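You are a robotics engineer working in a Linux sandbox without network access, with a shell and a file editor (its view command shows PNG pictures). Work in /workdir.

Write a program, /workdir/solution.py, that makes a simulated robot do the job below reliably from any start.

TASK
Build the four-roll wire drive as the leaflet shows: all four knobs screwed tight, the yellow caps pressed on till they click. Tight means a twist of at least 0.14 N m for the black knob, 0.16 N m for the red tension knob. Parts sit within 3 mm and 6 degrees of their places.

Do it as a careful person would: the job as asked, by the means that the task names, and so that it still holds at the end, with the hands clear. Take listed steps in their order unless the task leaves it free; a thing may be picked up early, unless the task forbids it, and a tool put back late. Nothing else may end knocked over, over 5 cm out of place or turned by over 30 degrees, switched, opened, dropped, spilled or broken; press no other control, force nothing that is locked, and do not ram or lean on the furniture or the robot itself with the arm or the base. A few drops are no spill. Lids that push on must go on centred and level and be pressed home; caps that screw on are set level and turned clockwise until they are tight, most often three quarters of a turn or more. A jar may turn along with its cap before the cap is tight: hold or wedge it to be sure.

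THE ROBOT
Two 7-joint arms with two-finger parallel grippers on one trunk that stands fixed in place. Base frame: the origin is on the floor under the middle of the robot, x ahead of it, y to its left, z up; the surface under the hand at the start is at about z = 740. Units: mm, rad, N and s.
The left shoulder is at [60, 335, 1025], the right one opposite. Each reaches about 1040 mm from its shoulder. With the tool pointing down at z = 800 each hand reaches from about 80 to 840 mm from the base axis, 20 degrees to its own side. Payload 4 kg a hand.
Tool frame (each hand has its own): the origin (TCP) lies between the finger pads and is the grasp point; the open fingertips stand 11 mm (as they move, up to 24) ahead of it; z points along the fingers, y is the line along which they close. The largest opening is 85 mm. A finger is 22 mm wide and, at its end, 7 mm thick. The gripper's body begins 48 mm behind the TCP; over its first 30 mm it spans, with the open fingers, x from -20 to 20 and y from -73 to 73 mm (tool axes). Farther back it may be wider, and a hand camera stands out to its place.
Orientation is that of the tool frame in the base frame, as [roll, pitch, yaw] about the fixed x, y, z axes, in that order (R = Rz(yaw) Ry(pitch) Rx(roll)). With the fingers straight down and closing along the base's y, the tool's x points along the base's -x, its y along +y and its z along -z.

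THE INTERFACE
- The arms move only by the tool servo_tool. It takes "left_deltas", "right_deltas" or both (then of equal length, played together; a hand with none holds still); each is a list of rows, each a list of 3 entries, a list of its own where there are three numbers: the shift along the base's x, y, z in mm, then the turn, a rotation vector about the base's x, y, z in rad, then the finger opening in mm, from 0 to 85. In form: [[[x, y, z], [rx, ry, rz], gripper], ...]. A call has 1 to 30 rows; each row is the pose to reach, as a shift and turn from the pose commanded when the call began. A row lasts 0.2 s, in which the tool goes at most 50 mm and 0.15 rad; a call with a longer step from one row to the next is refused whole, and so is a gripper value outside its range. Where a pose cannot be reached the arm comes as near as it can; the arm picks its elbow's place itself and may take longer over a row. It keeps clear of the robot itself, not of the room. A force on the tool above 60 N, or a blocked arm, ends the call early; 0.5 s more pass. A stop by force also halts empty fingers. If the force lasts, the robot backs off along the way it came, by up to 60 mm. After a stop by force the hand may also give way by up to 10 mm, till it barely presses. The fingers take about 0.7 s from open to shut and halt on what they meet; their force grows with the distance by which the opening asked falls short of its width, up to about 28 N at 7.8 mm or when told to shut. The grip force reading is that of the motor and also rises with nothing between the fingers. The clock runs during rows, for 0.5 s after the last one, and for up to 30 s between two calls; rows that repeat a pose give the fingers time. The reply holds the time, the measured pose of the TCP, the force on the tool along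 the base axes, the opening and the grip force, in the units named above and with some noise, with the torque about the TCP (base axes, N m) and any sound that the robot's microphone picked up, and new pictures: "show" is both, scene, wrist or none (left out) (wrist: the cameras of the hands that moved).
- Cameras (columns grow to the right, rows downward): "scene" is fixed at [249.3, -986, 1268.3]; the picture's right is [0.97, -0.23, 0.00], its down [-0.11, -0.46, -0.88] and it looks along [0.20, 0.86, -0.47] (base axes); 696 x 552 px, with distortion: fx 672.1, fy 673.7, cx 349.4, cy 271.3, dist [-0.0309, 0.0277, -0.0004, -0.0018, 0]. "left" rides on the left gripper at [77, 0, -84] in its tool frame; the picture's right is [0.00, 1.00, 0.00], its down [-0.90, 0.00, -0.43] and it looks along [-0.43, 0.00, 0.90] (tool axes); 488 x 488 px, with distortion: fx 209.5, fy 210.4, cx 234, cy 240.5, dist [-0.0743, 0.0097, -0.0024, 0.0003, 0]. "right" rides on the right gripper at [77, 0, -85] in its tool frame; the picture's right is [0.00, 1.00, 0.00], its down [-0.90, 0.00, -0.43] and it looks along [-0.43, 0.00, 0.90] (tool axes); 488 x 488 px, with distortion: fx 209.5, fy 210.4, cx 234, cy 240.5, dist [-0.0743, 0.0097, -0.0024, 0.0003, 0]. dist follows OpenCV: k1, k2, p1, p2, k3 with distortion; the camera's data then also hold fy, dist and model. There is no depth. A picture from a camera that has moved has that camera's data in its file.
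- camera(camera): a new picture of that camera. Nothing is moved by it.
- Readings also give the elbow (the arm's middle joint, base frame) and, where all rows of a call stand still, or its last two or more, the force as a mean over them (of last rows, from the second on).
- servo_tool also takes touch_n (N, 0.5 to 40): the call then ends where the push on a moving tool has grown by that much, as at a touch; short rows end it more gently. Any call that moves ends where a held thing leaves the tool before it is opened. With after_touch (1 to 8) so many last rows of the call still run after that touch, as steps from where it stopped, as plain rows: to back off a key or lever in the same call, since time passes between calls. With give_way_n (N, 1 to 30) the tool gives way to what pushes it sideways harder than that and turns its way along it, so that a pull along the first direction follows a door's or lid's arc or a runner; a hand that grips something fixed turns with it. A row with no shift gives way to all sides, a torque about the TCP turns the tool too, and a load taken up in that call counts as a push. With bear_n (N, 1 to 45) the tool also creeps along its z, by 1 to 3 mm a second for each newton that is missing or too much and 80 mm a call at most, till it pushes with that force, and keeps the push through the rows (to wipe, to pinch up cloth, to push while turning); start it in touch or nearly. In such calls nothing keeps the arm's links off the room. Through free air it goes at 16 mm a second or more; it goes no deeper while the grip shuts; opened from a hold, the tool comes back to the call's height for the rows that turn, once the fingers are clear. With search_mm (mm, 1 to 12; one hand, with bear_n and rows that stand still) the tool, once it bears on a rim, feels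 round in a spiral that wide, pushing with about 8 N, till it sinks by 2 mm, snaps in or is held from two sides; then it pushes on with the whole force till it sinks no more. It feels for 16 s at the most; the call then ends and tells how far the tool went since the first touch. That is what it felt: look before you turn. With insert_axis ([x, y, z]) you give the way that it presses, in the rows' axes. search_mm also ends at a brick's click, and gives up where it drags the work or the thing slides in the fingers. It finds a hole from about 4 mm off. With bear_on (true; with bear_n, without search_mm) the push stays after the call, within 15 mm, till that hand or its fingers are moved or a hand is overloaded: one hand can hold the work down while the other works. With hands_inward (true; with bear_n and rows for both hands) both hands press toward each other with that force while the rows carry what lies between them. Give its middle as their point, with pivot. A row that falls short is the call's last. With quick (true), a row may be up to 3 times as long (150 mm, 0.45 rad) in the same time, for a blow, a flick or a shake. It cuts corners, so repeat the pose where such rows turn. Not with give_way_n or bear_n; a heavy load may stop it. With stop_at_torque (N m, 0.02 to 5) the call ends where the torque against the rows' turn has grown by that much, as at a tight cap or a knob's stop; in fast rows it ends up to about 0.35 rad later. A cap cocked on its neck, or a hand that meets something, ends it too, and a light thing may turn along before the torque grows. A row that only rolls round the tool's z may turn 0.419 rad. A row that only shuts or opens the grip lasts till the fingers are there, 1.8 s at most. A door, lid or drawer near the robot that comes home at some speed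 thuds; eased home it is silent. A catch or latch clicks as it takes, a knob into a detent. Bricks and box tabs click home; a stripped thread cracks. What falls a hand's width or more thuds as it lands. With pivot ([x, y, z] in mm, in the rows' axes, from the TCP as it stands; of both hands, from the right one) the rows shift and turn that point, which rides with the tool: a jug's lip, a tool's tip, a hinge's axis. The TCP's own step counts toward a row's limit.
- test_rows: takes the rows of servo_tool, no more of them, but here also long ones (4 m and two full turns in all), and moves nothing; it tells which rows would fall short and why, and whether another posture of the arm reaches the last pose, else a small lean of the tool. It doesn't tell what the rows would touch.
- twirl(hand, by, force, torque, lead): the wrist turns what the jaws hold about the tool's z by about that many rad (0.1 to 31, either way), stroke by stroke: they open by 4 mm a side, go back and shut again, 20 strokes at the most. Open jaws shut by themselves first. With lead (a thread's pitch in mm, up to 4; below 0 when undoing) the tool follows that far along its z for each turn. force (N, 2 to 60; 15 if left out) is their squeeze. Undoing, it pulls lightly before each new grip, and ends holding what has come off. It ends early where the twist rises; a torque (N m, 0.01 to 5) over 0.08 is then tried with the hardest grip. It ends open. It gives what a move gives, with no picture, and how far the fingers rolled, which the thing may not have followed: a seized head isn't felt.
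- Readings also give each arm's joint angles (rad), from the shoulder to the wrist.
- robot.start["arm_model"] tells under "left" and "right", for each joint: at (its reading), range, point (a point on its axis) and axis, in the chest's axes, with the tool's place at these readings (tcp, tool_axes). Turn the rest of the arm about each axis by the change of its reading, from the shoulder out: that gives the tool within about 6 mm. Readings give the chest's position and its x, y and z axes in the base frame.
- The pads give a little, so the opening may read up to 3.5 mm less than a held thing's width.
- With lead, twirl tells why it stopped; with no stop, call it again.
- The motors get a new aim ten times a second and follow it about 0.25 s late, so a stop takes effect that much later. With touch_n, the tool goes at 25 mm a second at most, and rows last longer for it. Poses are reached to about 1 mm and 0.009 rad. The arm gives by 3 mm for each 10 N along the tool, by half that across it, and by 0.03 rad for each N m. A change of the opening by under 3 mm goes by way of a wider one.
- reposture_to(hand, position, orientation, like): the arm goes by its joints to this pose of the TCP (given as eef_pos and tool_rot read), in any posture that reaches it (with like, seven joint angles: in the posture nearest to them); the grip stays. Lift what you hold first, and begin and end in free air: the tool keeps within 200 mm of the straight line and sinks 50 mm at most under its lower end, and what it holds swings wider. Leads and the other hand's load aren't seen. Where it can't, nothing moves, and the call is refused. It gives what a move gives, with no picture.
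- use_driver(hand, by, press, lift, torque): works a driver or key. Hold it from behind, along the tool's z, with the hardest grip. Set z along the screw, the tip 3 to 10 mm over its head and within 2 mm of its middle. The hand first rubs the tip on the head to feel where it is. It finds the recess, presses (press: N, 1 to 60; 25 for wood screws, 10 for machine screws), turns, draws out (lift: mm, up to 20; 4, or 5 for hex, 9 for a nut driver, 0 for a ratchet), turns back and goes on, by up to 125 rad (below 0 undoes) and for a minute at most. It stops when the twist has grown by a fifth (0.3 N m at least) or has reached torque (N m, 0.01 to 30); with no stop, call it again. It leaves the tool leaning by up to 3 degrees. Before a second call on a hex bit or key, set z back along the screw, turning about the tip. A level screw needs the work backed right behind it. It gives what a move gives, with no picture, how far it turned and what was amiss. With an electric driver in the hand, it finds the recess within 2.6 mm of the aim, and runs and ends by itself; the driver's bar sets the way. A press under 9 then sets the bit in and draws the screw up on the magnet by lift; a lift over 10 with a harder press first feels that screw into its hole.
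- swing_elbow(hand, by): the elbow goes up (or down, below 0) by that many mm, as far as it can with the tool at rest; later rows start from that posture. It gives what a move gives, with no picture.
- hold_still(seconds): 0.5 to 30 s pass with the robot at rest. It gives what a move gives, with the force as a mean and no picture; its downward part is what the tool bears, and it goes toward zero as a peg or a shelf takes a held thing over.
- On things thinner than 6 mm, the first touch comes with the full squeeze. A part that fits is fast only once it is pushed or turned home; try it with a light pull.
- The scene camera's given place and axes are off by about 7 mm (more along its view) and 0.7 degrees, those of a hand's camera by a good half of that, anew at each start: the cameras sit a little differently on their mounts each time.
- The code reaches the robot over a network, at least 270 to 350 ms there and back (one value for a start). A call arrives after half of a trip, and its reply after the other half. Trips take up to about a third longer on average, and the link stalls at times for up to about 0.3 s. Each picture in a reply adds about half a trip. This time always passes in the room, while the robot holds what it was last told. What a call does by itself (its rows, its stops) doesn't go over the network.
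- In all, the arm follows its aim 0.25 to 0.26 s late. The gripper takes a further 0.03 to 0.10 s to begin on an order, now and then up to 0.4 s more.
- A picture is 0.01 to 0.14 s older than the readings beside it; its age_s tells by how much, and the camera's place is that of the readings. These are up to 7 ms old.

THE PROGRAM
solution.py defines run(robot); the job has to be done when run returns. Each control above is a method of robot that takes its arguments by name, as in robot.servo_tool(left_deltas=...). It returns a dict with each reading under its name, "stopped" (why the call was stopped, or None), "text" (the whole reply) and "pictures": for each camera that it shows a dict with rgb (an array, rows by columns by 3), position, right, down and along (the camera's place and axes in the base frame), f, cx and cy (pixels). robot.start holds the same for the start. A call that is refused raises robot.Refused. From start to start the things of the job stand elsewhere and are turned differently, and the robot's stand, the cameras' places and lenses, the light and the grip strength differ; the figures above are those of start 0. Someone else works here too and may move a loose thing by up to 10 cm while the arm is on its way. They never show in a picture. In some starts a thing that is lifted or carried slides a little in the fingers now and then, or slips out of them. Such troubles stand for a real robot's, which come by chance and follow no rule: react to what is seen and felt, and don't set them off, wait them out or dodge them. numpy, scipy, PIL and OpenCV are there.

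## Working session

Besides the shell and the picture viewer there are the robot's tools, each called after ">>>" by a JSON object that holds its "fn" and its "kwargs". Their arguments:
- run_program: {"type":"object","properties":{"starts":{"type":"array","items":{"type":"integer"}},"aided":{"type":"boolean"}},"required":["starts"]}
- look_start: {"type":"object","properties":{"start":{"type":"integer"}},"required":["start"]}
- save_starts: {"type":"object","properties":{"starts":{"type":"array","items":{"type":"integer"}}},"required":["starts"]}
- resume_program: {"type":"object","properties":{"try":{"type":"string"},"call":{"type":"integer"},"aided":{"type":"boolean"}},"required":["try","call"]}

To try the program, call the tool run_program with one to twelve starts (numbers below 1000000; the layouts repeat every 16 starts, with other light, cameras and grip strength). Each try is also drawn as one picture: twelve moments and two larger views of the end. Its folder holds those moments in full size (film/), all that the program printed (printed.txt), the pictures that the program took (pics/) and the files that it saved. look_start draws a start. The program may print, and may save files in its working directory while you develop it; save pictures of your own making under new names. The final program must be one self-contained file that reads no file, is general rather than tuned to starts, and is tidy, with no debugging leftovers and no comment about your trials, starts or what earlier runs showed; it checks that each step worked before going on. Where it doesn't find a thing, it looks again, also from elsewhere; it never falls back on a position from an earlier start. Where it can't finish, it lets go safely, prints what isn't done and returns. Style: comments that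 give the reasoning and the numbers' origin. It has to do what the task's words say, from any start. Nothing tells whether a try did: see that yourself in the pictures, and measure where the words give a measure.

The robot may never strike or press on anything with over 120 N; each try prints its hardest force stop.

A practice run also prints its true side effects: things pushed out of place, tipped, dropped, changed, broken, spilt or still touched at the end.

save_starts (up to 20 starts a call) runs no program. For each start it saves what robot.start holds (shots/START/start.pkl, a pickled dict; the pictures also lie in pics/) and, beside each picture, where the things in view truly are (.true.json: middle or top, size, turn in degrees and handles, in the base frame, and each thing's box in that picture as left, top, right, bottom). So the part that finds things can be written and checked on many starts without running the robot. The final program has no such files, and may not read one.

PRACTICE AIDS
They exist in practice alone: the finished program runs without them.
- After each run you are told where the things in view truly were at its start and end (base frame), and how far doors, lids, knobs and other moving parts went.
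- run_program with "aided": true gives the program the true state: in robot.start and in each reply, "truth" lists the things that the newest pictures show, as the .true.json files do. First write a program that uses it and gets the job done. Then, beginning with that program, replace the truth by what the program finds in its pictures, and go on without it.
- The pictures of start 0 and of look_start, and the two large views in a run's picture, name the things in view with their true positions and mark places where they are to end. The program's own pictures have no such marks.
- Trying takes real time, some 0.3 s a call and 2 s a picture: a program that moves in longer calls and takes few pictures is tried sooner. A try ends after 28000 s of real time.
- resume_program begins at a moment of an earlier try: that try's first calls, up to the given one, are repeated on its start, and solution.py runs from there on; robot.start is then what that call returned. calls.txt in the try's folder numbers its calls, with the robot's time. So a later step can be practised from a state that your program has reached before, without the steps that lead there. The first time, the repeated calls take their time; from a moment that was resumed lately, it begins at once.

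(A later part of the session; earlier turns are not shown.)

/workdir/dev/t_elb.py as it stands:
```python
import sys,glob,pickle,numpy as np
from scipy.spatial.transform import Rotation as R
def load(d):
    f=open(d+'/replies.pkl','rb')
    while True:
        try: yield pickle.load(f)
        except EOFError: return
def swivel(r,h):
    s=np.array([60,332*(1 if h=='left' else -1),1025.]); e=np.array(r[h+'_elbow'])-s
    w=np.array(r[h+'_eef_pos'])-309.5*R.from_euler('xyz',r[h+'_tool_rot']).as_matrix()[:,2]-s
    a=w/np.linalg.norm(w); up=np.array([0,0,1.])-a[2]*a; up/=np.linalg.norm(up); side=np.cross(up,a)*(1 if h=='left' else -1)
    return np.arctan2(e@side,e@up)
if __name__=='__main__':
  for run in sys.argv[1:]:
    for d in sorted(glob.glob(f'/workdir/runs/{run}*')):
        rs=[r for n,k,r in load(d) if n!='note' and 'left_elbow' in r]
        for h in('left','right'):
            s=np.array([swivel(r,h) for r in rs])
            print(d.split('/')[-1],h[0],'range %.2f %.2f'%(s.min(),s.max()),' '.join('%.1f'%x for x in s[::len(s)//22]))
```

```bash
cd /workdir/dev; cat > t_elb2.py <<'E'
from t_elb import *
d,h,a,b=sys.argv[1:5]; n=-1
for name,k,r in load('/workdir/runs/'+d):
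    if name=='note': continue
    n+=1
    if int(a)<=n<=int(b) and (h+'_deltas' in k or k.get('hand')==h or n==0): print(n,r['clock'],len(k.get(h+'_deltas',[])),np.round(r[h+'_eef_pos']),'sw %.2f'%swivel(r,h),np.round(r[h+'_joint angles'],2).tolist(),np.round(r[h+'_elbow']))
E
python3 t_elb2.py 016_start2027 left 85 150; echo; python3 t_elb2.py 016_start2019 right 0 70; echo; python3 t_elb2.py 014_start1028 left 0 140
```

```text
104 415.5 22 [638. 195. 822.] sw -0.47 [0.3, 1.27, 0.54, 0.48, -0.53, 1.85, 0.48] [ 448.  216. 1148.]
105 418.2 4 [644. 197. 821.] sw -0.39 [0.26, 1.29, 0.5, 0.42, -0.52, 1.87, 0.67] [ 452.  231. 1140.]
106 421.2 7 [635. 186. 774.] sw -0.41 [0.3, 1.31, 0.48, 0.55, -0.52, 1.74, 0.69] [ 449.  216. 1129.]
107 423.2 1 [636. 186. 774.] sw -0.43 [0.3, 1.31, 0.48, 0.55, -0.52, 1.74, 0.69] [ 452.  210. 1134.]
108 427.5 17 [475. -65. 872.] sw -0.30 [0.99, 0.8, 0.44, 1.29, -0.35, 1.13, 1.06] [ 230.   81. 1318.]
109 431.8 16 [636. 187. 793.] sw -0.43 [0.29, 1.31, 0.49, 0.47, -0.52, 1.82, 0.67] [ 453.  217. 1129.]
110 434.4 7 [636. 188. 774.] sw -0.41 [0.3, 1.31, 0.48, 0.53, -0.52, 1.76, 0.69] [ 451.  214. 1132.]
111 436.7 6 [643. 197. 813.] sw -0.39 [0.26, 1.3, 0.48, 0.43, -0.51, 1.86, 0.67] [ 453.  229. 1136.]
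112 443.1 26 [457. 119. 942.] sw -0.08 [0.9, 0.27, 0.34, 1.99, 0.18, 0.6, 1.89] [ 137.  245. 1430.]
113 447.8 17 [484.  48. 879.] sw -0.03 [0.37, 0.57, 0.1, 1.81, -0.81, 0.78, 1.88] [ 275.  253. 1381.]
114 453.1 20 [286.  17. 975.] sw -0.23 [1.5, 0.3, 0.72, 1.81, -0.22, 1.11, -0.7] [  75.  203. 1428.]
115 456.5 10 [525.  17. 974.] sw -0.43 [0.91, 0.7, 0.64, 1.18, -0.4, 1.39, -0.3] [ 231.  116. 1343.]
116 459.8 10 [526. 246. 975.] sw -0.36 [0.64, 0.51, 0.72, 1.53, -0.34, 1.23, 0.14] [ 231.  212. 1392.]
117 463.0 10 [286. 246. 976.] sw 0.10 [1.04, -0.11, 0.63, 2.19, 0.08, 1.04, -0.45] [  44.  370. 1444.]
118 488.2 18 [640. 178. 822.] sw -0.56 [0.33, 1.29, 0.62, 0.44, -0.62, 1.88, -0.59] [ 442.  205. 1137.]
119 490.4 3 [641. 180. 822.] sw -0.56 [0.32, 1.28, 0.62, 0.46, -0.64, 1.86, -0.66] [ 446.  209. 1141.]
120 493.4 7 [636. 187. 772.] sw -0.55 [0.34, 1.31, 0.61, 0.58, -0.63, 1.74, -0.61] [ 446.  202. 1130.]
121 495.4 1 [636. 187. 772.] sw -0.54 [0.34, 1.31, 0.61, 0.59, -0.63, 1.74, -0.61] [ 445.  202. 1133.]
122 499.9 18 [474. -64. 870.] sw -0.73 [1.22, 0.93, 0.96, 1.3, -0.76, 1.29, -1.81] [ 188.   14. 1272.]
123 501.4 2 [473. -64. 865.] sw -0.70 [1.21, 0.92, 0.95, 1.35, -0.78, 1.24, -1.78] [ 188.   18. 1281.]
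124 504.0 9 [474. -64. 839.] sw -0.70 [1.21, 0.94, 0.92, 1.38, -0.8, 1.18, -1.76] [ 188.   12. 1270.]
125 506.5 6 [474. -64. 878.] sw -0.71 [1.21, 0.89, 0.95, 1.34, -0.76, 1.26, -1.79] [ 186.   22. 1283.]
126 512.6 21 [260. 600. 999.] sw -0.19 [-0.04, 0.17, 1.04, 1.91, -0.16, 1.15, 1.16] [ 135.  342. 1438.]
132 533.6 26 [455. 120. 943.] sw -0.05 [0.81, 0.27, 0.23, 1.98, 0.23, 0.62, 1.84] [ 142.  253. 1428.]
133 538.3 17 [484.  47. 879.] sw 0.01 [0.3, 0.57, 0.0, 1.81, -0.74, 0.74, 1.82] [ 278.  266. 1378.]
134 543.6 20 [330.   3. 976.] sw -0.24 [1.34, 0.38, 0.63, 1.7, -0.24, 1.15, -0.63] [ 104.  179. 1414.]
135 546.9 10 [570.   3. 976.] sw -0.42 [0.8, 0.81, 0.57, 0.94, -0.4, 1.49, -0.34] [ 277.  114. 1312.]
136 550.1 10 [570. 232. 977.] sw -0.37 [0.54, 0.6, 0.62, 1.35, -0.35, 1.31, 0.09] [ 266.  211. 1368.]
137 553.4 10 [329. 232. 975.] sw -0.02 [0.93, 0.03, 0.61, 2.08, -0.02, 1.03, -0.3] [  75.  321. 1446.]
138 577.2 17 [260. 602. 998.] sw 0.32 [1.12, -0.29, 1.85, 1.91, 0.3, 1.17, 0.63] [  24.  434. 1430.]
145 599.7 20 [497. 214. 824.] sw 0.47 [2.88, -0.74, 2.4, 1.81, 0.65, 0.85, -1.57] [ 335.  385. 1336.]
146 603.2 7 [498. 214. 775.] sw 0.50 [2.9, -0.84, 2.43, 1.84, 0.78, 0.77, -1.68] [ 366.  386. 1307.]
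147 604.5 1 [498. 214. 775.] sw 0.50 [2.9, -0.84, 2.43, 1.84, 0.78, 0.77, -1.68] [ 366.  386. 1307.]
148 607.5 13 [509.  41. 865.] sw 1.31 [3.06, -1.22, 1.63, 1.47, 1.21, 1.55, -1.67] [ 451.  350. 1176.]
149 608.7 4 [510.  40. 865.] sw 1.31 [3.06, -1.22, 1.63, 1.47, 1.21, 1.55, -1.67] [ 453.  349. 1178.]
150 612.0 11 [497. 216. 796.] sw 1.24 [2.63, -1.24, 1.71, 1.85, 1.28, 1.35, -2.08] [ 410.  516. 1170.]

0 0.0 0 [ 434. -328. 1083.] sw 1.01 [2.13, -0.68, 1.36, 1.6, 0.67, 1.67, 2.4] [ 206. -546. 1359.]
1 2.6 9 [ 504. -390.  943.] sw 0.86 [1.95, -0.73, 1.61, 2.04, 1.06, 0.94, 1.78] [ 174. -581. 1345.]
2 6.8 15 [ 535. -316.  878.] sw 1.00 [2.18, -1.04, 1.88, 1.66, 0.55, 1.05, 1.24] [ 274. -617. 1239.]
3 11.7 18 [ 338. -309.  975.] sw -0.06 [2.03, 0.02, 2.04, 2.12, -0.03, 1.03, 0.03] [  67. -313. 1446.]
4 14.5 8 [ 577. -310.  975.] sw 0.55 [2.66, -0.68, 2.26, 1.36, 0.52, 1.34, -0.41] [ 300. -438. 1353.]
5 17.3 8 [ 576. -540.  974.] sw 0.59 [2.3, -0.78, 2.27, 1.19, 0.57, 1.42, 0.03] [ 267. -535. 1330.]
6 20.2 8 [ 337. -539.  976.] sw 0.31 [1.55, -0.3, 2.02, 1.93, 0.3, 1.09, 0.34] [  72. -449. 1428.]
7 45.1 16 [ 260. -600. 1000.] sw 0.24 [1.17, -0.22, 1.97, 1.91, 0.23, 1.15, 0.71] [  41. -418. 1437.]
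14 66.8 23 [ 658. -135.  826.] sw 0.85 [3.05, -1.14, 2.15, 1.08, 0.9, 1.33, 0.8] [ 441. -349. 1207.]
15 70.4 7 [ 659. -133.  773.] sw 0.88 [3.05, -1.21, 2.17, 1.1, 0.95, 1.25, 0.78] [ 455. -348. 1174.]
16 72.4 1 [ 660. -133.  774.] sw 0.87 [3.05, -1.21, 2.17, 1.1, 0.95, 1.25, 0.78] [ 450. -350. 1177.]
17 75.2 10 [ 524. -205.  866.] sw 0.77 [2.74, -0.86, 2.04, 1.68, 0.84, 1.14, 0.64] [ 356. -438. 1302.]
18 77.3 4 [ 524. -205.  866.] sw 0.77 [2.74, -0.87, 2.05, 1.68, 0.84, 1.14, 0.64] [ 356. -440. 1301.]
19 79.7 6 [ 524. -203.  907.] sw 0.78 [2.73, -0.81, 2.0, 1.63, 0.77, 1.22, 0.68] [ 341. -438. 1316.]
20 86.7 26 [ 505. -388.  944.] sw 0.98 [1.96, -0.8, 1.53, 2.04, 1.13, 1.04, 1.72] [ 184. -603. 1322.]
21 91.4 17 [ 535. -316.  879.] sw 1.08 [2.16, -1.1, 1.81, 1.66, 0.63, 1.09, 1.18] [ 281. -631. 1225.]
22 96.7 20 [ 408. -309.  975.] sw 0.22 [2.34, -0.26, 2.15, 1.93, 0.24, 1.07, -0.28] [ 142. -391. 1433.]
23 100.0 10 [ 648. -308.  976.] sw 0.58 [2.8, -0.82, 2.34, 1.05, 0.56, 1.46, -0.34] [ 354. -417. 1315.]
24 103.2 10 [ 647. -540.  977.] sw 0.63 [2.49, -0.92, 2.35, 0.84, 0.6, 1.56, 0.09] [ 333. -518. 1285.]
25 106.5 10 [ 408. -540.  976.] sw 0.39 [1.86, -0.43, 2.17, 1.76, 0.39, 1.16, 0.2] [ 124. -489. 1409.]
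26 137.2 19 [ 614. -192.  825.] sw 0.62 [3.06, -1.12, 2.42, 0.96, 0.55, 1.5, -0.5] [ 435. -347. 1217.]
27 141.1 7 [ 615. -192.  775.] sw 0.64 [3.05, -1.18, 2.42, 0.99, 0.58, 1.42, -0.51] [ 449. -348. 1188.]
28 143.1 1 [ 615. -191.  776.] sw 0.64 [3.05, -1.18, 2.42, 0.99, 0.58, 1.42, -0.51] [ 448. -347. 1186.]
29 146.7 14 [ 617. -350.  796.] sw 0.60 [2.79, -1.12, 2.44, 1.05, 0.61, 1.43, -0.29] [ 420. -441. 1212.]
30 148.5 7 [ 617. -350.  793.] sw 0.62 [2.79, -1.13, 2.43, 1.05, 0.61, 1.43, -0.29] [ 421. -445. 1208.]
31 150.0 6 [ 617. -350.  792.] sw 0.60 [2.79, -1.13, 2.43, 1.05, 0.61, 1.43, -0.29] [ 420. -443. 1209.]
32 152.2 6 [ 617. -350.  832.] sw 0.64 [2.79, -1.08, 2.4, 1.02, 0.6, 1.51, -0.29] [ 411. -446. 1225.]
33 154.8 7 [ 613. -351.  824.] sw 0.57 [2.67, -0.92, 2.4, 1.43, 0.66, 1.05, -0.41] [ 361. -471. 1285.]
34 158.2 11 [ 613. -352.  824.] sw 0.46 [2.72, -0.88, 2.5, 1.43, 0.57, 1.02, -1.13] [ 362. -446. 1294.]
35 160.2 4 [ 614. -352.  824.] sw 0.47 [2.72, -0.88, 2.5, 1.43, 0.57, 1.02, -1.39] [ 363. -448. 1297.]
36 163.2 7 [ 614. -352.  774.] sw 0.48 [2.73, -0.96, 2.53, 1.46, 0.62, 0.92, -1.42] [ 382. -451. 1267.]
37 165.2 1 [ 614. -352.  774.] sw 0.48 [2.73, -0.96, 2.53, 1.46, 0.62, 0.92, -1.42] [ 382. -451. 1267.]
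38 168.2 11 [ 525. -205.  867.] sw 0.43 [2.92, -0.7, 2.44, 1.67, 0.52, 0.97, -2.23] [ 326. -371. 1350.]
39 169.8 2 [ 524. -206.  861.] sw 0.48 [2.89, -0.72, 2.39, 1.68, 0.57, 0.97, -2.28] [ 330. -386. 1345.]
40 173.0 12 [ 523. -206.  824.] sw 0.53 [2.88, -0.8, 2.37, 1.72, 0.67, 0.92, -2.36] [ 351. -392. 1322.]
41 175.7 6 [ 525. -206.  863.] sw 0.53 [2.86, -0.74, 2.32, 1.68, 0.62, 1.0, -2.32] [ 336. -395. 1336.]
42 178.8 15 [499. -36. 856.] sw 1.40 [3.06, -1.28, 1.57, 1.52, 1.27, 1.58, -2.59] [ 462. -349. 1152.]
43 180.2 8 [499. -35. 856.] sw 1.38 [3.06, -1.26, 1.58, 1.52, 1.26, 1.56, -2.58] [ 460. -352. 1158.]
44 182.8 6 [500. -35. 897.] sw 1.37 [3.06, -1.2, 1.54, 1.48, 1.21, 1.61, -2.56] [ 450. -348. 1183.]
45 190.3 30 [ 504. -378.  942.] sw 1.74 [2.17, -1.31, 1.08, 2.04, 1.42, 1.73, 1.34] [ 298. -659. 1136.]
46 192.0 4 [ 505. -389.  944.] sw 1.75 [2.15, -1.32, 1.07, 2.04, 1.43, 1.74, 1.49] [ 290. -666. 1136.]
47 196.6 17 [ 534. -316.  879.] sw 1.87 [2.21, -1.57, 1.21, 1.66, 1.17, 1.58, 0.76] [ 321. -663. 1032.]
48 201.8 20 [ 380. -272.  977.] sw 1.03 [2.23, -0.77, 1.35, 1.99, 0.76, 1.41, -1.1] [ 244. -551. 1330.]
49 205.0 10 [ 620. -273.  977.] sw 1.15 [2.68, -1.01, 1.72, 1.18, 1.0, 1.66, -0.7] [ 382. -475. 1253.]
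50 208.2 10 [ 620. -501.  974.] sw 1.22 [2.33, -1.06, 1.7, 1.06, 1.07, 1.71, -0.26] [ 323. -586. 1236.]
51 211.5 10 [ 380. -501.  976.] sw 1.21 [1.68, -0.91, 1.35, 1.89, 0.88, 1.54, -0.5] [ 106. -658. 1289.]
52 240.8 13 [ 261. -599.  999.] sw 1.43 [1.25, -1.01, 1.13, 1.91, 0.89, 1.73, -0.22] [ -42. -670. 1254.]
58 261.1 26 [ 505. -389.  943.] sw 1.74 [2.14, -1.32, 1.08, 2.04, 1.43, 1.72, 1.49] [ 288. -668. 1137.]
59 265.8 17 [ 535. -317.  879.] sw 1.85 [2.21, -1.56, 1.22, 1.66, 1.16, 1.57, 0.77] [ 317. -664. 1037.]
60 271.0 20 [ 336. -287.  976.] sw 0.98 [2.07, -0.71, 1.24, 2.11, 0.68, 1.36, -1.09] [ 196. -564. 1347.]
61 274.3 10 [ 575. -286.  976.] sw 1.11 [2.56, -0.95, 1.7, 1.37, 0.94, 1.59, -0.76] [ 353. -504. 1274.]
62 277.5 10 [ 576. -517.  976.] sw 1.20 [2.2, -1.03, 1.65, 1.24, 1.03, 1.68, -0.3] [ 277. -610. 1248.]
63 280.7 10 [ 334. -514.  976.] sw 1.21 [1.52, -0.9, 1.27, 1.98, 0.84, 1.54, -0.45] [  55. -657. 1294.]
64 310.4 17 [ 260. -601. 1000.] sw 1.40 [1.24, -0.99, 1.15, 1.91, 0.88, 1.71, -0.18] [ -46. -662. 1260.]

0 0.0 0 [ 429.  166. 1122.] sw 0.12 [0.14, 0.24, -0.36, 1.36, 0.08, 1.56, 2.64] [ 154.  321. 1438.]
1 2.6 9 [551. 268. 944.] sw 0.07 [0.02, 0.34, -0.17, 1.87, 0.21, 0.59, 2.27] [ 201.  330. 1422.]
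2 6.8 15 [581. 195. 878.] sw 0.17 [-0.16, 0.73, -0.22, 1.52, -0.44, 0.95, 1.84] [ 334.  381. 1342.]
3 11.5 18 [385. 188. 975.] sw -0.04 [0.62, 0.19, 0.24, 1.9, -0.05, 1.06, -0.35] [ 126.  290. 1442.]
4 14.3 8 [624. 188. 976.] sw -0.17 [0.38, 0.71, 0.28, 1.06, -0.18, 1.39, -0.13] [ 321.  235. 1343.]
5 17.2 8 [624. 418. 975.] sw -0.19 [-0.01, 0.68, 0.3, 1.12, -0.2, 1.37, 0.29] [ 328.  337. 1350.]
6 19.9 8 [384. 418. 975.] sw -0.05 [0.02, 0.15, 0.33, 1.95, -0.06, 1.05, 0.34] [ 126.  335. 1438.]
7 49.0 15 [582. 345. 823.] sw -0.27 [0.21, 0.76, 0.41, 1.55, -0.36, 0.91, -0.46] [ 348.  274. 1329.]
8 52.4 7 [582. 343. 773.] sw -0.25 [0.19, 0.84, 0.37, 1.58, -0.39, 0.8, -0.44] [ 370.  276. 1307.]
9 54.1 1 [582. 344. 774.] sw -0.25 [0.19, 0.84, 0.37, 1.58, -0.39, 0.8, -0.44] [ 370.  276. 1307.]
10 57.6 13 [574.  85. 867.] sw -0.46 [0.78, 0.83, 0.64, 1.32, -0.51, 1.15, -1.66] [ 288.  116. 1307.]
11 59.0 2 [574.  86. 861.] sw -0.47 [0.77, 0.84, 0.64, 1.32, -0.51, 1.14, -1.65] [ 291.  112. 1304.]
12 62.2 12 [574.  85. 824.] sw -0.45 [0.76, 0.88, 0.61, 1.36, -0.54, 1.06, -1.63] [ 302.  108. 1288.]
13 64.5 6 [574.  86. 862.] sw -0.46 [0.77, 0.83, 0.63, 1.33, -0.5, 1.14, -1.66] [ 289.  116. 1304.]
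14 70.9 25 [259. 601. 998.] sw 0.00 [-0.78, 0.12, 0.18, 1.9, -0.02, 1.12, 0.97] [  88.  371. 1443.]
21 95.1 28 [ 372. -182.  821.] sw 0.22 [1.11, 0.85, -0.26, 1.49, 0.91, 0.9, -2.43] [ 205.   50. 1303.]
22 98.8 7 [ 377. -192.  772.] sw 0.20 [1.13, 0.95, -0.22, 1.46, 0.94, 0.83, -2.48] [ 209.   22. 1270.]
23 100.6 1 [ 377. -192.  773.] sw 0.21 [1.12, 0.95, -0.23, 1.46, 0.96, 0.84, -2.48] [ 212.   28. 1274.]
24 105.4 20 [562.  41. 852.] sw 0.30 [0.34, 0.85, -0.37, 1.26, 0.31, 1.09, -2.3] [ 359.  231. 1305.]
25 106.9 2 [560.  41. 845.] sw 0.30 [0.34, 0.85, -0.36, 1.27, 0.31, 1.07, -2.31] [ 360.  230. 1303.]
26 108.9 6 [561.  42. 830.] sw 0.29 [0.34, 0.87, -0.36, 1.29, 0.32, 1.04, -2.31] [ 363.  227. 1300.]
27 111.1 6 [561.  41. 870.] sw 0.29 [0.35, 0.82, -0.35, 1.24, 0.29, 1.13, -2.3] [ 350.  231. 1315.]
28 115.9 16 [415.  26. 842.] sw 0.54 [0.23, 0.76, -0.77, 1.71, 0.64, 0.94, -1.26] [ 340.  274. 1332.]
29 119.1 7 [415.  26. 791.] sw 0.51 [0.28, 0.83, -0.69, 1.75, 0.7, 0.82, -1.32] [ 356.  253. 1311.]
30 120.3 1 [415.  26. 791.] sw 0.52 [0.27, 0.83, -0.69, 1.75, 0.7, 0.82, -1.32] [ 358.  252. 1310.]
31 125.2 20 [594. 123. 857.] sw 0.32 [0.17, 0.83, -0.38, 1.28, 0.31, 1.09, -2.15] [ 364.  286. 1312.]
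32 126.6 2 [595. 123. 852.] sw 0.30 [0.18, 0.83, -0.37, 1.28, 0.32, 1.08, -2.16] [ 367.  279. 1308.]
33 128.6 5 [595. 122. 841.] sw 0.30 [0.18, 0.85, -0.36, 1.29, 0.32, 1.06, -2.16] [ 369.  279. 1303.]
34 130.8 6 [595. 123. 880.] sw 0.30 [0.18, 0.8, -0.37, 1.25, 0.3, 1.14, -2.14] [ 359.  281. 1321.]
35 134.1 11 [ 472. -109.  842.] sw 0.34 [0.64, 0.92, -0.39, 1.16, 0.34, 1.13, -2.44] [ 331.  135. 1283.]
36 137.3 7 [ 472. -109.  792.] sw 0.32 [0.65, 0.97, -0.36, 1.21, 0.35, 1.02, -2.47] [ 339.  127. 1265.]
37 138.6 1 [ 472. -109.  792.] sw 0.32 [0.65, 0.97, -0.36, 1.21, 0.35, 1.02, -2.47] [ 339.  127. 1265.]
38 141.8 12 [594. -42. 858.] sw 0.33 [0.48, 1.02, -0.37, 0.87, 0.33, 1.31, -2.33] [ 376.  170. 1248.]
39 143.3 2 [595. -41. 852.] sw 0.35 [0.47, 1.02, -0.36, 0.88, 0.33, 1.29, -2.33] [ 380.  173. 1249.]
40 145.2 5 [595. -42. 842.] sw 0.34 [0.48, 1.03, -0.36, 0.89, 0.33, 1.27, -2.34] [ 381.  170. 1241.]
41 147.4 6 [594. -41. 880.] sw 0.35 [0.48, 1.0, -0.36, 0.83, 0.31, 1.36, -2.32] [ 375.  172. 1256.]
42 150.7 11 [ 371. -107.  834.] sw 0.43 [0.65, 0.82, -0.54, 1.46, 0.47, 0.99, -2.1] [ 309.  152. 1314.]
43 154.1 7 [ 372. -108.  783.] sw 0.41 [0.68, 0.9, -0.49, 1.49, 0.5, 0.88, -2.13] [ 320.  134. 1289.]
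44 155.6 1 [ 372. -108.  784.] sw 0.41 [0.68, 0.9, -0.49, 1.49, 0.5, 0.88, -2.13] [ 320.  134. 1289.]
45 159.4 15 [595.  40. 860.] sw 0.33 [0.33, 0.9, -0.38, 1.11, 0.32, 1.18, -2.26] [ 371.  231. 1286.]
46 160.9 2 [595.  40. 854.] sw 0.32 [0.34, 0.92, -0.36, 1.1, 0.33, 1.18, -2.27] [ 374.  224. 1281.]
47 162.8 5 [595.  40. 844.] sw 0.32 [0.34, 0.93, -0.36, 1.12, 0.33, 1.16, -2.27] [ 377.  224. 1278.]
48 165.0 6 [595.  40. 883.] sw 0.31 [0.34, 0.88, -0.36, 1.07, 0.31, 1.24, -2.25] [ 367.  226. 1294.]
49 169.8 16 [595.  41. 876.] sw 0.59 [0.2, 0.96, -0.71, 1.08, 0.59, 1.29, -0.84] [ 397.  268. 1271.]
50 172.4 9 [595.  40. 860.] sw 0.59 [0.2, 0.98, -0.7, 1.1, 0.59, 1.25, -0.84] [ 400.  266. 1264.]
51 174.1 4 [595.  40. 901.] sw 0.61 [0.21, 0.93, -0.7, 1.04, 0.56, 1.34, -0.82] [ 391.  269. 1278.]
52 178.2 14 [511. 303. 824.] sw 0.28 [-0.23, 0.66, -0.43, 1.79, 0.37, 0.76, -1.66] [ 308.  393. 1361.]
53 181.7 7 [511. 303. 776.] sw 0.27 [-0.18, 0.75, -0.36, 1.82, 0.41, 0.64, -1.7] [ 339.  391. 1336.]
54 183.1 1 [511. 303. 776.] sw 0.26 [-0.19, 0.75, -0.36, 1.82, 0.41, 0.64, -1.7] [ 337.  388. 1336.]
55 186.6 13 [615.  99. 858.] sw 0.29 [0.24, 0.88, -0.34, 1.15, 0.28, 1.16, -2.14] [ 375.  261. 1293.]
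56 188.1 2 [615.  99. 852.] sw 0.30 [0.23, 0.88, -0.34, 1.16, 0.28, 1.13, -2.14] [ 380.  262. 1293.]
57 190.3 7 [615.  99. 833.] sw 0.29 [0.24, 0.91, -0.32, 1.18, 0.28, 1.09, -2.14] [ 382.  260. 1286.]
58 192.5 6 [615.  99. 875.] sw 0.27 [0.24, 0.86, -0.33, 1.14, 0.26, 1.18, -2.12] [ 371.  259. 1303.]
59 198.3 21 [260. 600. 999.] sw 0.58 [-1.96, 0.46, -1.42, 1.86, 0.48, 1.25, 0.39] [ -16.  493. 1407.]
66 219.0 23 [702. 156. 824.] sw 0.57 [0.07, 1.13, -0.6, 0.81, 0.56, 1.32, -1.56] [ 440.  307. 1207.]
67 222.6 7 [702. 157. 774.] sw 0.55 [0.07, 1.18, -0.57, 0.86, 0.56, 1.23, -1.57] [ 449.  305. 1185.]
68 224.6 1 [702. 157. 774.] sw 0.56 [0.07, 1.18, -0.57, 0.86, 0.56, 1.23, -1.57] [ 449.  307. 1186.]
69 227.6 11 [574.  85. 868.] sw 0.40 [0.19, 0.83, -0.5, 1.28, 0.4, 1.13, -2.3] [ 364.  278. 1311.]
70 229.1 2 [574.  86. 862.] sw 0.42 [0.16, 0.84, -0.53, 1.31, 0.42, 1.09, -2.3] [ 368.  287. 1308.]
71 231.8 9 [575.  85. 836.] sw 0.40 [0.17, 0.87, -0.51, 1.33, 0.43, 1.04, -2.31] [ 375.  280. 1298.]
72 234.0 6 [574.  86. 876.] sw 0.42 [0.16, 0.82, -0.52, 1.28, 0.39, 1.13, -2.28] [ 364.  288. 1312.]
73 237.0 9 [446. -33. 824.] sw 0.43 [0.44, 0.83, -0.55, 1.49, 0.49, 0.96, -2.44] [ 341.  205. 1310.]
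74 240.3 7 [446. -33. 774.] sw 0.42 [0.47, 0.9, -0.5, 1.52, 0.52, 0.85, -2.46] [ 357.  192. 1288.]
75 242.1 1 [446. -33. 774.] sw 0.42 [0.47, 0.9, -0.5, 1.52, 0.52, 0.85, -2.46] [ 357.  192. 1288.]
76 244.9 10 [575.  -4. 867.] sw 0.43 [0.36, 0.93, -0.5, 1.07, 0.42, 1.24, -2.39] [ 374.  219. 1278.]
77 246.4 2 [574.  -3. 861.] sw 0.43 [0.33, 0.92, -0.51, 1.11, 0.41, 1.18, -2.39] [ 378.  226. 1282.]
78 249.0 9 [575.  -4. 836.] sw 0.43 [0.34, 0.95, -0.5, 1.14, 0.41, 1.12, -2.39] [ 383.  225. 1271.]
79 251.7 6 [574.  -4. 875.] sw 0.43 [0.34, 0.9, -0.5, 1.1, 0.39, 1.2, -2.37] [ 373.  228. 1290.]
80 259.9 30 [260. 600. 999.] sw 0.57 [-1.96, 0.44, -1.4, 1.86, 0.46, 1.24, 0.41] [ -19.  486. 1405.]
97 308.3 21 [700. 380. 829.] sw 0.61 [-0.32, 1.07, -0.65, 0.96, 0.59, 1.26, -1.01] [ 407.  455. 1229.]
98 311.9 7 [700. 380. 778.] sw 0.60 [-0.33, 1.14, -0.64, 1.0, 0.63, 1.18, -1.03] [ 418.  457. 1204.]
99 313.2 1 [700. 380. 779.] sw 0.60 [-0.33, 1.14, -0.64, 1.0, 0.63, 1.18, -1.03] [ 418.  457. 1204.]
100 316.8 14 [616.  85. 871.] sw 0.72 [0.08, 1.0, -0.83, 1.09, 0.69, 1.32, -0.81] [ 411.  312. 1256.]
101 318.3 2 [616.  85. 866.] sw 0.72 [0.08, 1.0, -0.82, 1.09, 0.7, 1.31, -0.82] [ 415.  310. 1253.]
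102 320.3 6 [617.  85. 853.] sw 0.71 [0.08, 1.02, -0.81, 1.11, 0.7, 1.28, -0.82] [ 416.  311. 1250.]
103 322.6 6 [616.  85. 891.] sw 0.71 [0.08, 0.97, -0.82, 1.06, 0.67, 1.35, -0.79] [ 408.  310. 1266.]
104 327.6 18 [260. 600. 998.] sw 0.60 [-1.96, 0.47, -1.44, 1.86, 0.49, 1.25, 0.38] [ -22.  494. 1405.]
111 349.9 26 [768. 314. 811.] sw 1.60 [-0.65, 1.67, -1.55, 0.72, 0.57, 1.24, 1.48] [388. 594. 986.]
112 355.1 7 [769. 313. 762.] sw 1.59 [-0.63, 1.74, -1.53, 0.67, 0.57, 1.23, 1.56] [389. 585. 960.]
113 356.5 1 [769. 313. 762.] sw 1.59 [-0.63, 1.74, -1.53, 0.67, 0.57, 1.23, 1.56] [389. 585. 960.]
114 362.0 23 [631. 231. 796.] sw 0.79 [0.14, 1.31, -0.78, 0.69, 0.98, 1.8, 0.43] [ 462.  281. 1136.]
115 364.5 7 [631. 232. 778.] sw 0.78 [0.15, 1.34, -0.76, 0.69, 0.99, 1.78, 0.42] [ 467.  278. 1124.]
116 366.7 6 [630. 231. 815.] sw 0.76 [0.16, 1.29, -0.75, 0.66, 0.97, 1.84, 0.45] [ 458.  273. 1144.]
117 374.1 30 [621. 254. 827.] sw 0.55 [-0.5, 0.87, -0.7, 1.64, 0.21, 0.56, -1.98] [ 337.  492. 1298.]
118 375.9 5 [620. 256. 827.] sw 0.56 [-0.56, 0.89, -0.72, 1.67, 0.11, 0.51, -2.05] [ 329.  506. 1291.]
119 378.1 3 [622. 256. 826.] sw 0.62 [-0.61, 0.95, -0.78, 1.62, 0.12, 0.57, -1.93] [ 335.  528. 1275.]
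120 381.0 7 [623. 254. 776.] sw 0.65 [-0.59, 1.04, -0.75, 1.64, 0.17, 0.48, -1.92] [ 354.  537. 1241.]
121 382.5 1 [622. 254. 777.] sw 0.65 [-0.59, 1.04, -0.75, 1.64, 0.16, 0.48, -1.92] [ 356.  535. 1241.]
122 389.3 30 [652. 255. 827.] sw 1.76 [-0.76, 1.72, -1.7, 1.14, 0.81, 1.29, 0.96] [354. 623. 971.]
123 391.7 8 [654. 256. 793.] sw 1.87 [-0.74, 1.82, -1.77, 1.08, 0.87, 1.33, 1.37] [352. 616. 924.]
124 394.6 7 [656. 254. 776.] sw 1.85 [-0.72, 1.83, -1.75, 1.03, 0.86, 1.35, 1.4] [358. 609. 920.]
125 396.9 6 [656. 255. 816.] sw 1.82 [-0.72, 1.77, -1.76, 1.05, 0.83, 1.36, 1.35] [361. 614. 948.]
126 402.1 20 [656. 238. 835.] sw 1.05 [-0.29, 1.18, -1.18, 1.14, 1.05, 1.41, -0.21] [ 429.  446. 1192.]
127 405.9 12 [655. 239. 834.] sw 0.89 [-0.26, 1.1, -1.01, 1.16, 0.9, 1.31, -1.19] [ 418.  434. 1219.]
128 408.4 4 [655. 239. 834.] sw 0.87 [-0.25, 1.09, -0.97, 1.16, 0.86, 1.29, -1.44] [ 419.  427. 1221.]
129 411.3 7 [655. 240. 784.] sw 0.85 [-0.24, 1.15, -0.94, 1.19, 0.9, 1.21, -1.47] [ 428.  431. 1200.]
130 412.8 1 [655. 240. 784.] sw 0.85 [-0.25, 1.15, -0.94, 1.2, 0.9, 1.21, -1.47] [ 428.  431. 1200.]
131 416.8 16 [574.  86. 879.] sw 0.59 [0.08, 0.88, -0.74, 1.27, 0.59, 1.2, -2.84] [ 382.  310. 1297.]
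132 418.3 2 [574.  86. 872.] sw 0.58 [0.09, 0.89, -0.73, 1.27, 0.59, 1.2, -2.85] [ 380.  308. 1292.]
133 420.1 4 [574.  86. 865.] sw 0.61 [0.08, 0.9, -0.74, 1.28, 0.62, 1.19, -2.87] [ 388.  311. 1286.]
134 427.2 30 [574.  85. 864.] sw 1.13 [-0.08, 1.14, -1.29, 1.28, 1.07, 1.44, 0.89] [ 438.  371. 1205.]
135 432.2 13 [574.  86. 859.] sw -0.93 [0.97, 1.01, 1.14, 1.34, -0.92, 1.34, -2.02] [ 273.   36. 1241.]
136 437.9 15 [574.  85. 858.] sw 0.96 [-0.04, 1.06, -1.12, 1.28, 0.94, 1.35, 2.03] [ 424.  355. 1233.]
137 444.1 15 [574.  86. 862.] sw -0.84 [0.95, 0.98, 1.08, 1.34, -0.86, 1.31, -2.03] [ 274.   50. 1254.]
138 450.0 15 [574.  85. 861.] sw 0.95 [-0.04, 1.06, -1.13, 1.28, 0.94, 1.35, 2.03] [ 420.  353. 1235.]
139 455.7 15 [574.  85. 861.] sw -0.87 [0.95, 0.98, 1.08, 1.34, -0.86, 1.31, -2.04] [ 273.   46. 1251.]
140 461.4 15 [574.  85. 860.] sw 0.96 [-0.04, 1.06, -1.12, 1.28, 0.94, 1.34, 2.02] [ 424.  356. 1236.]
```

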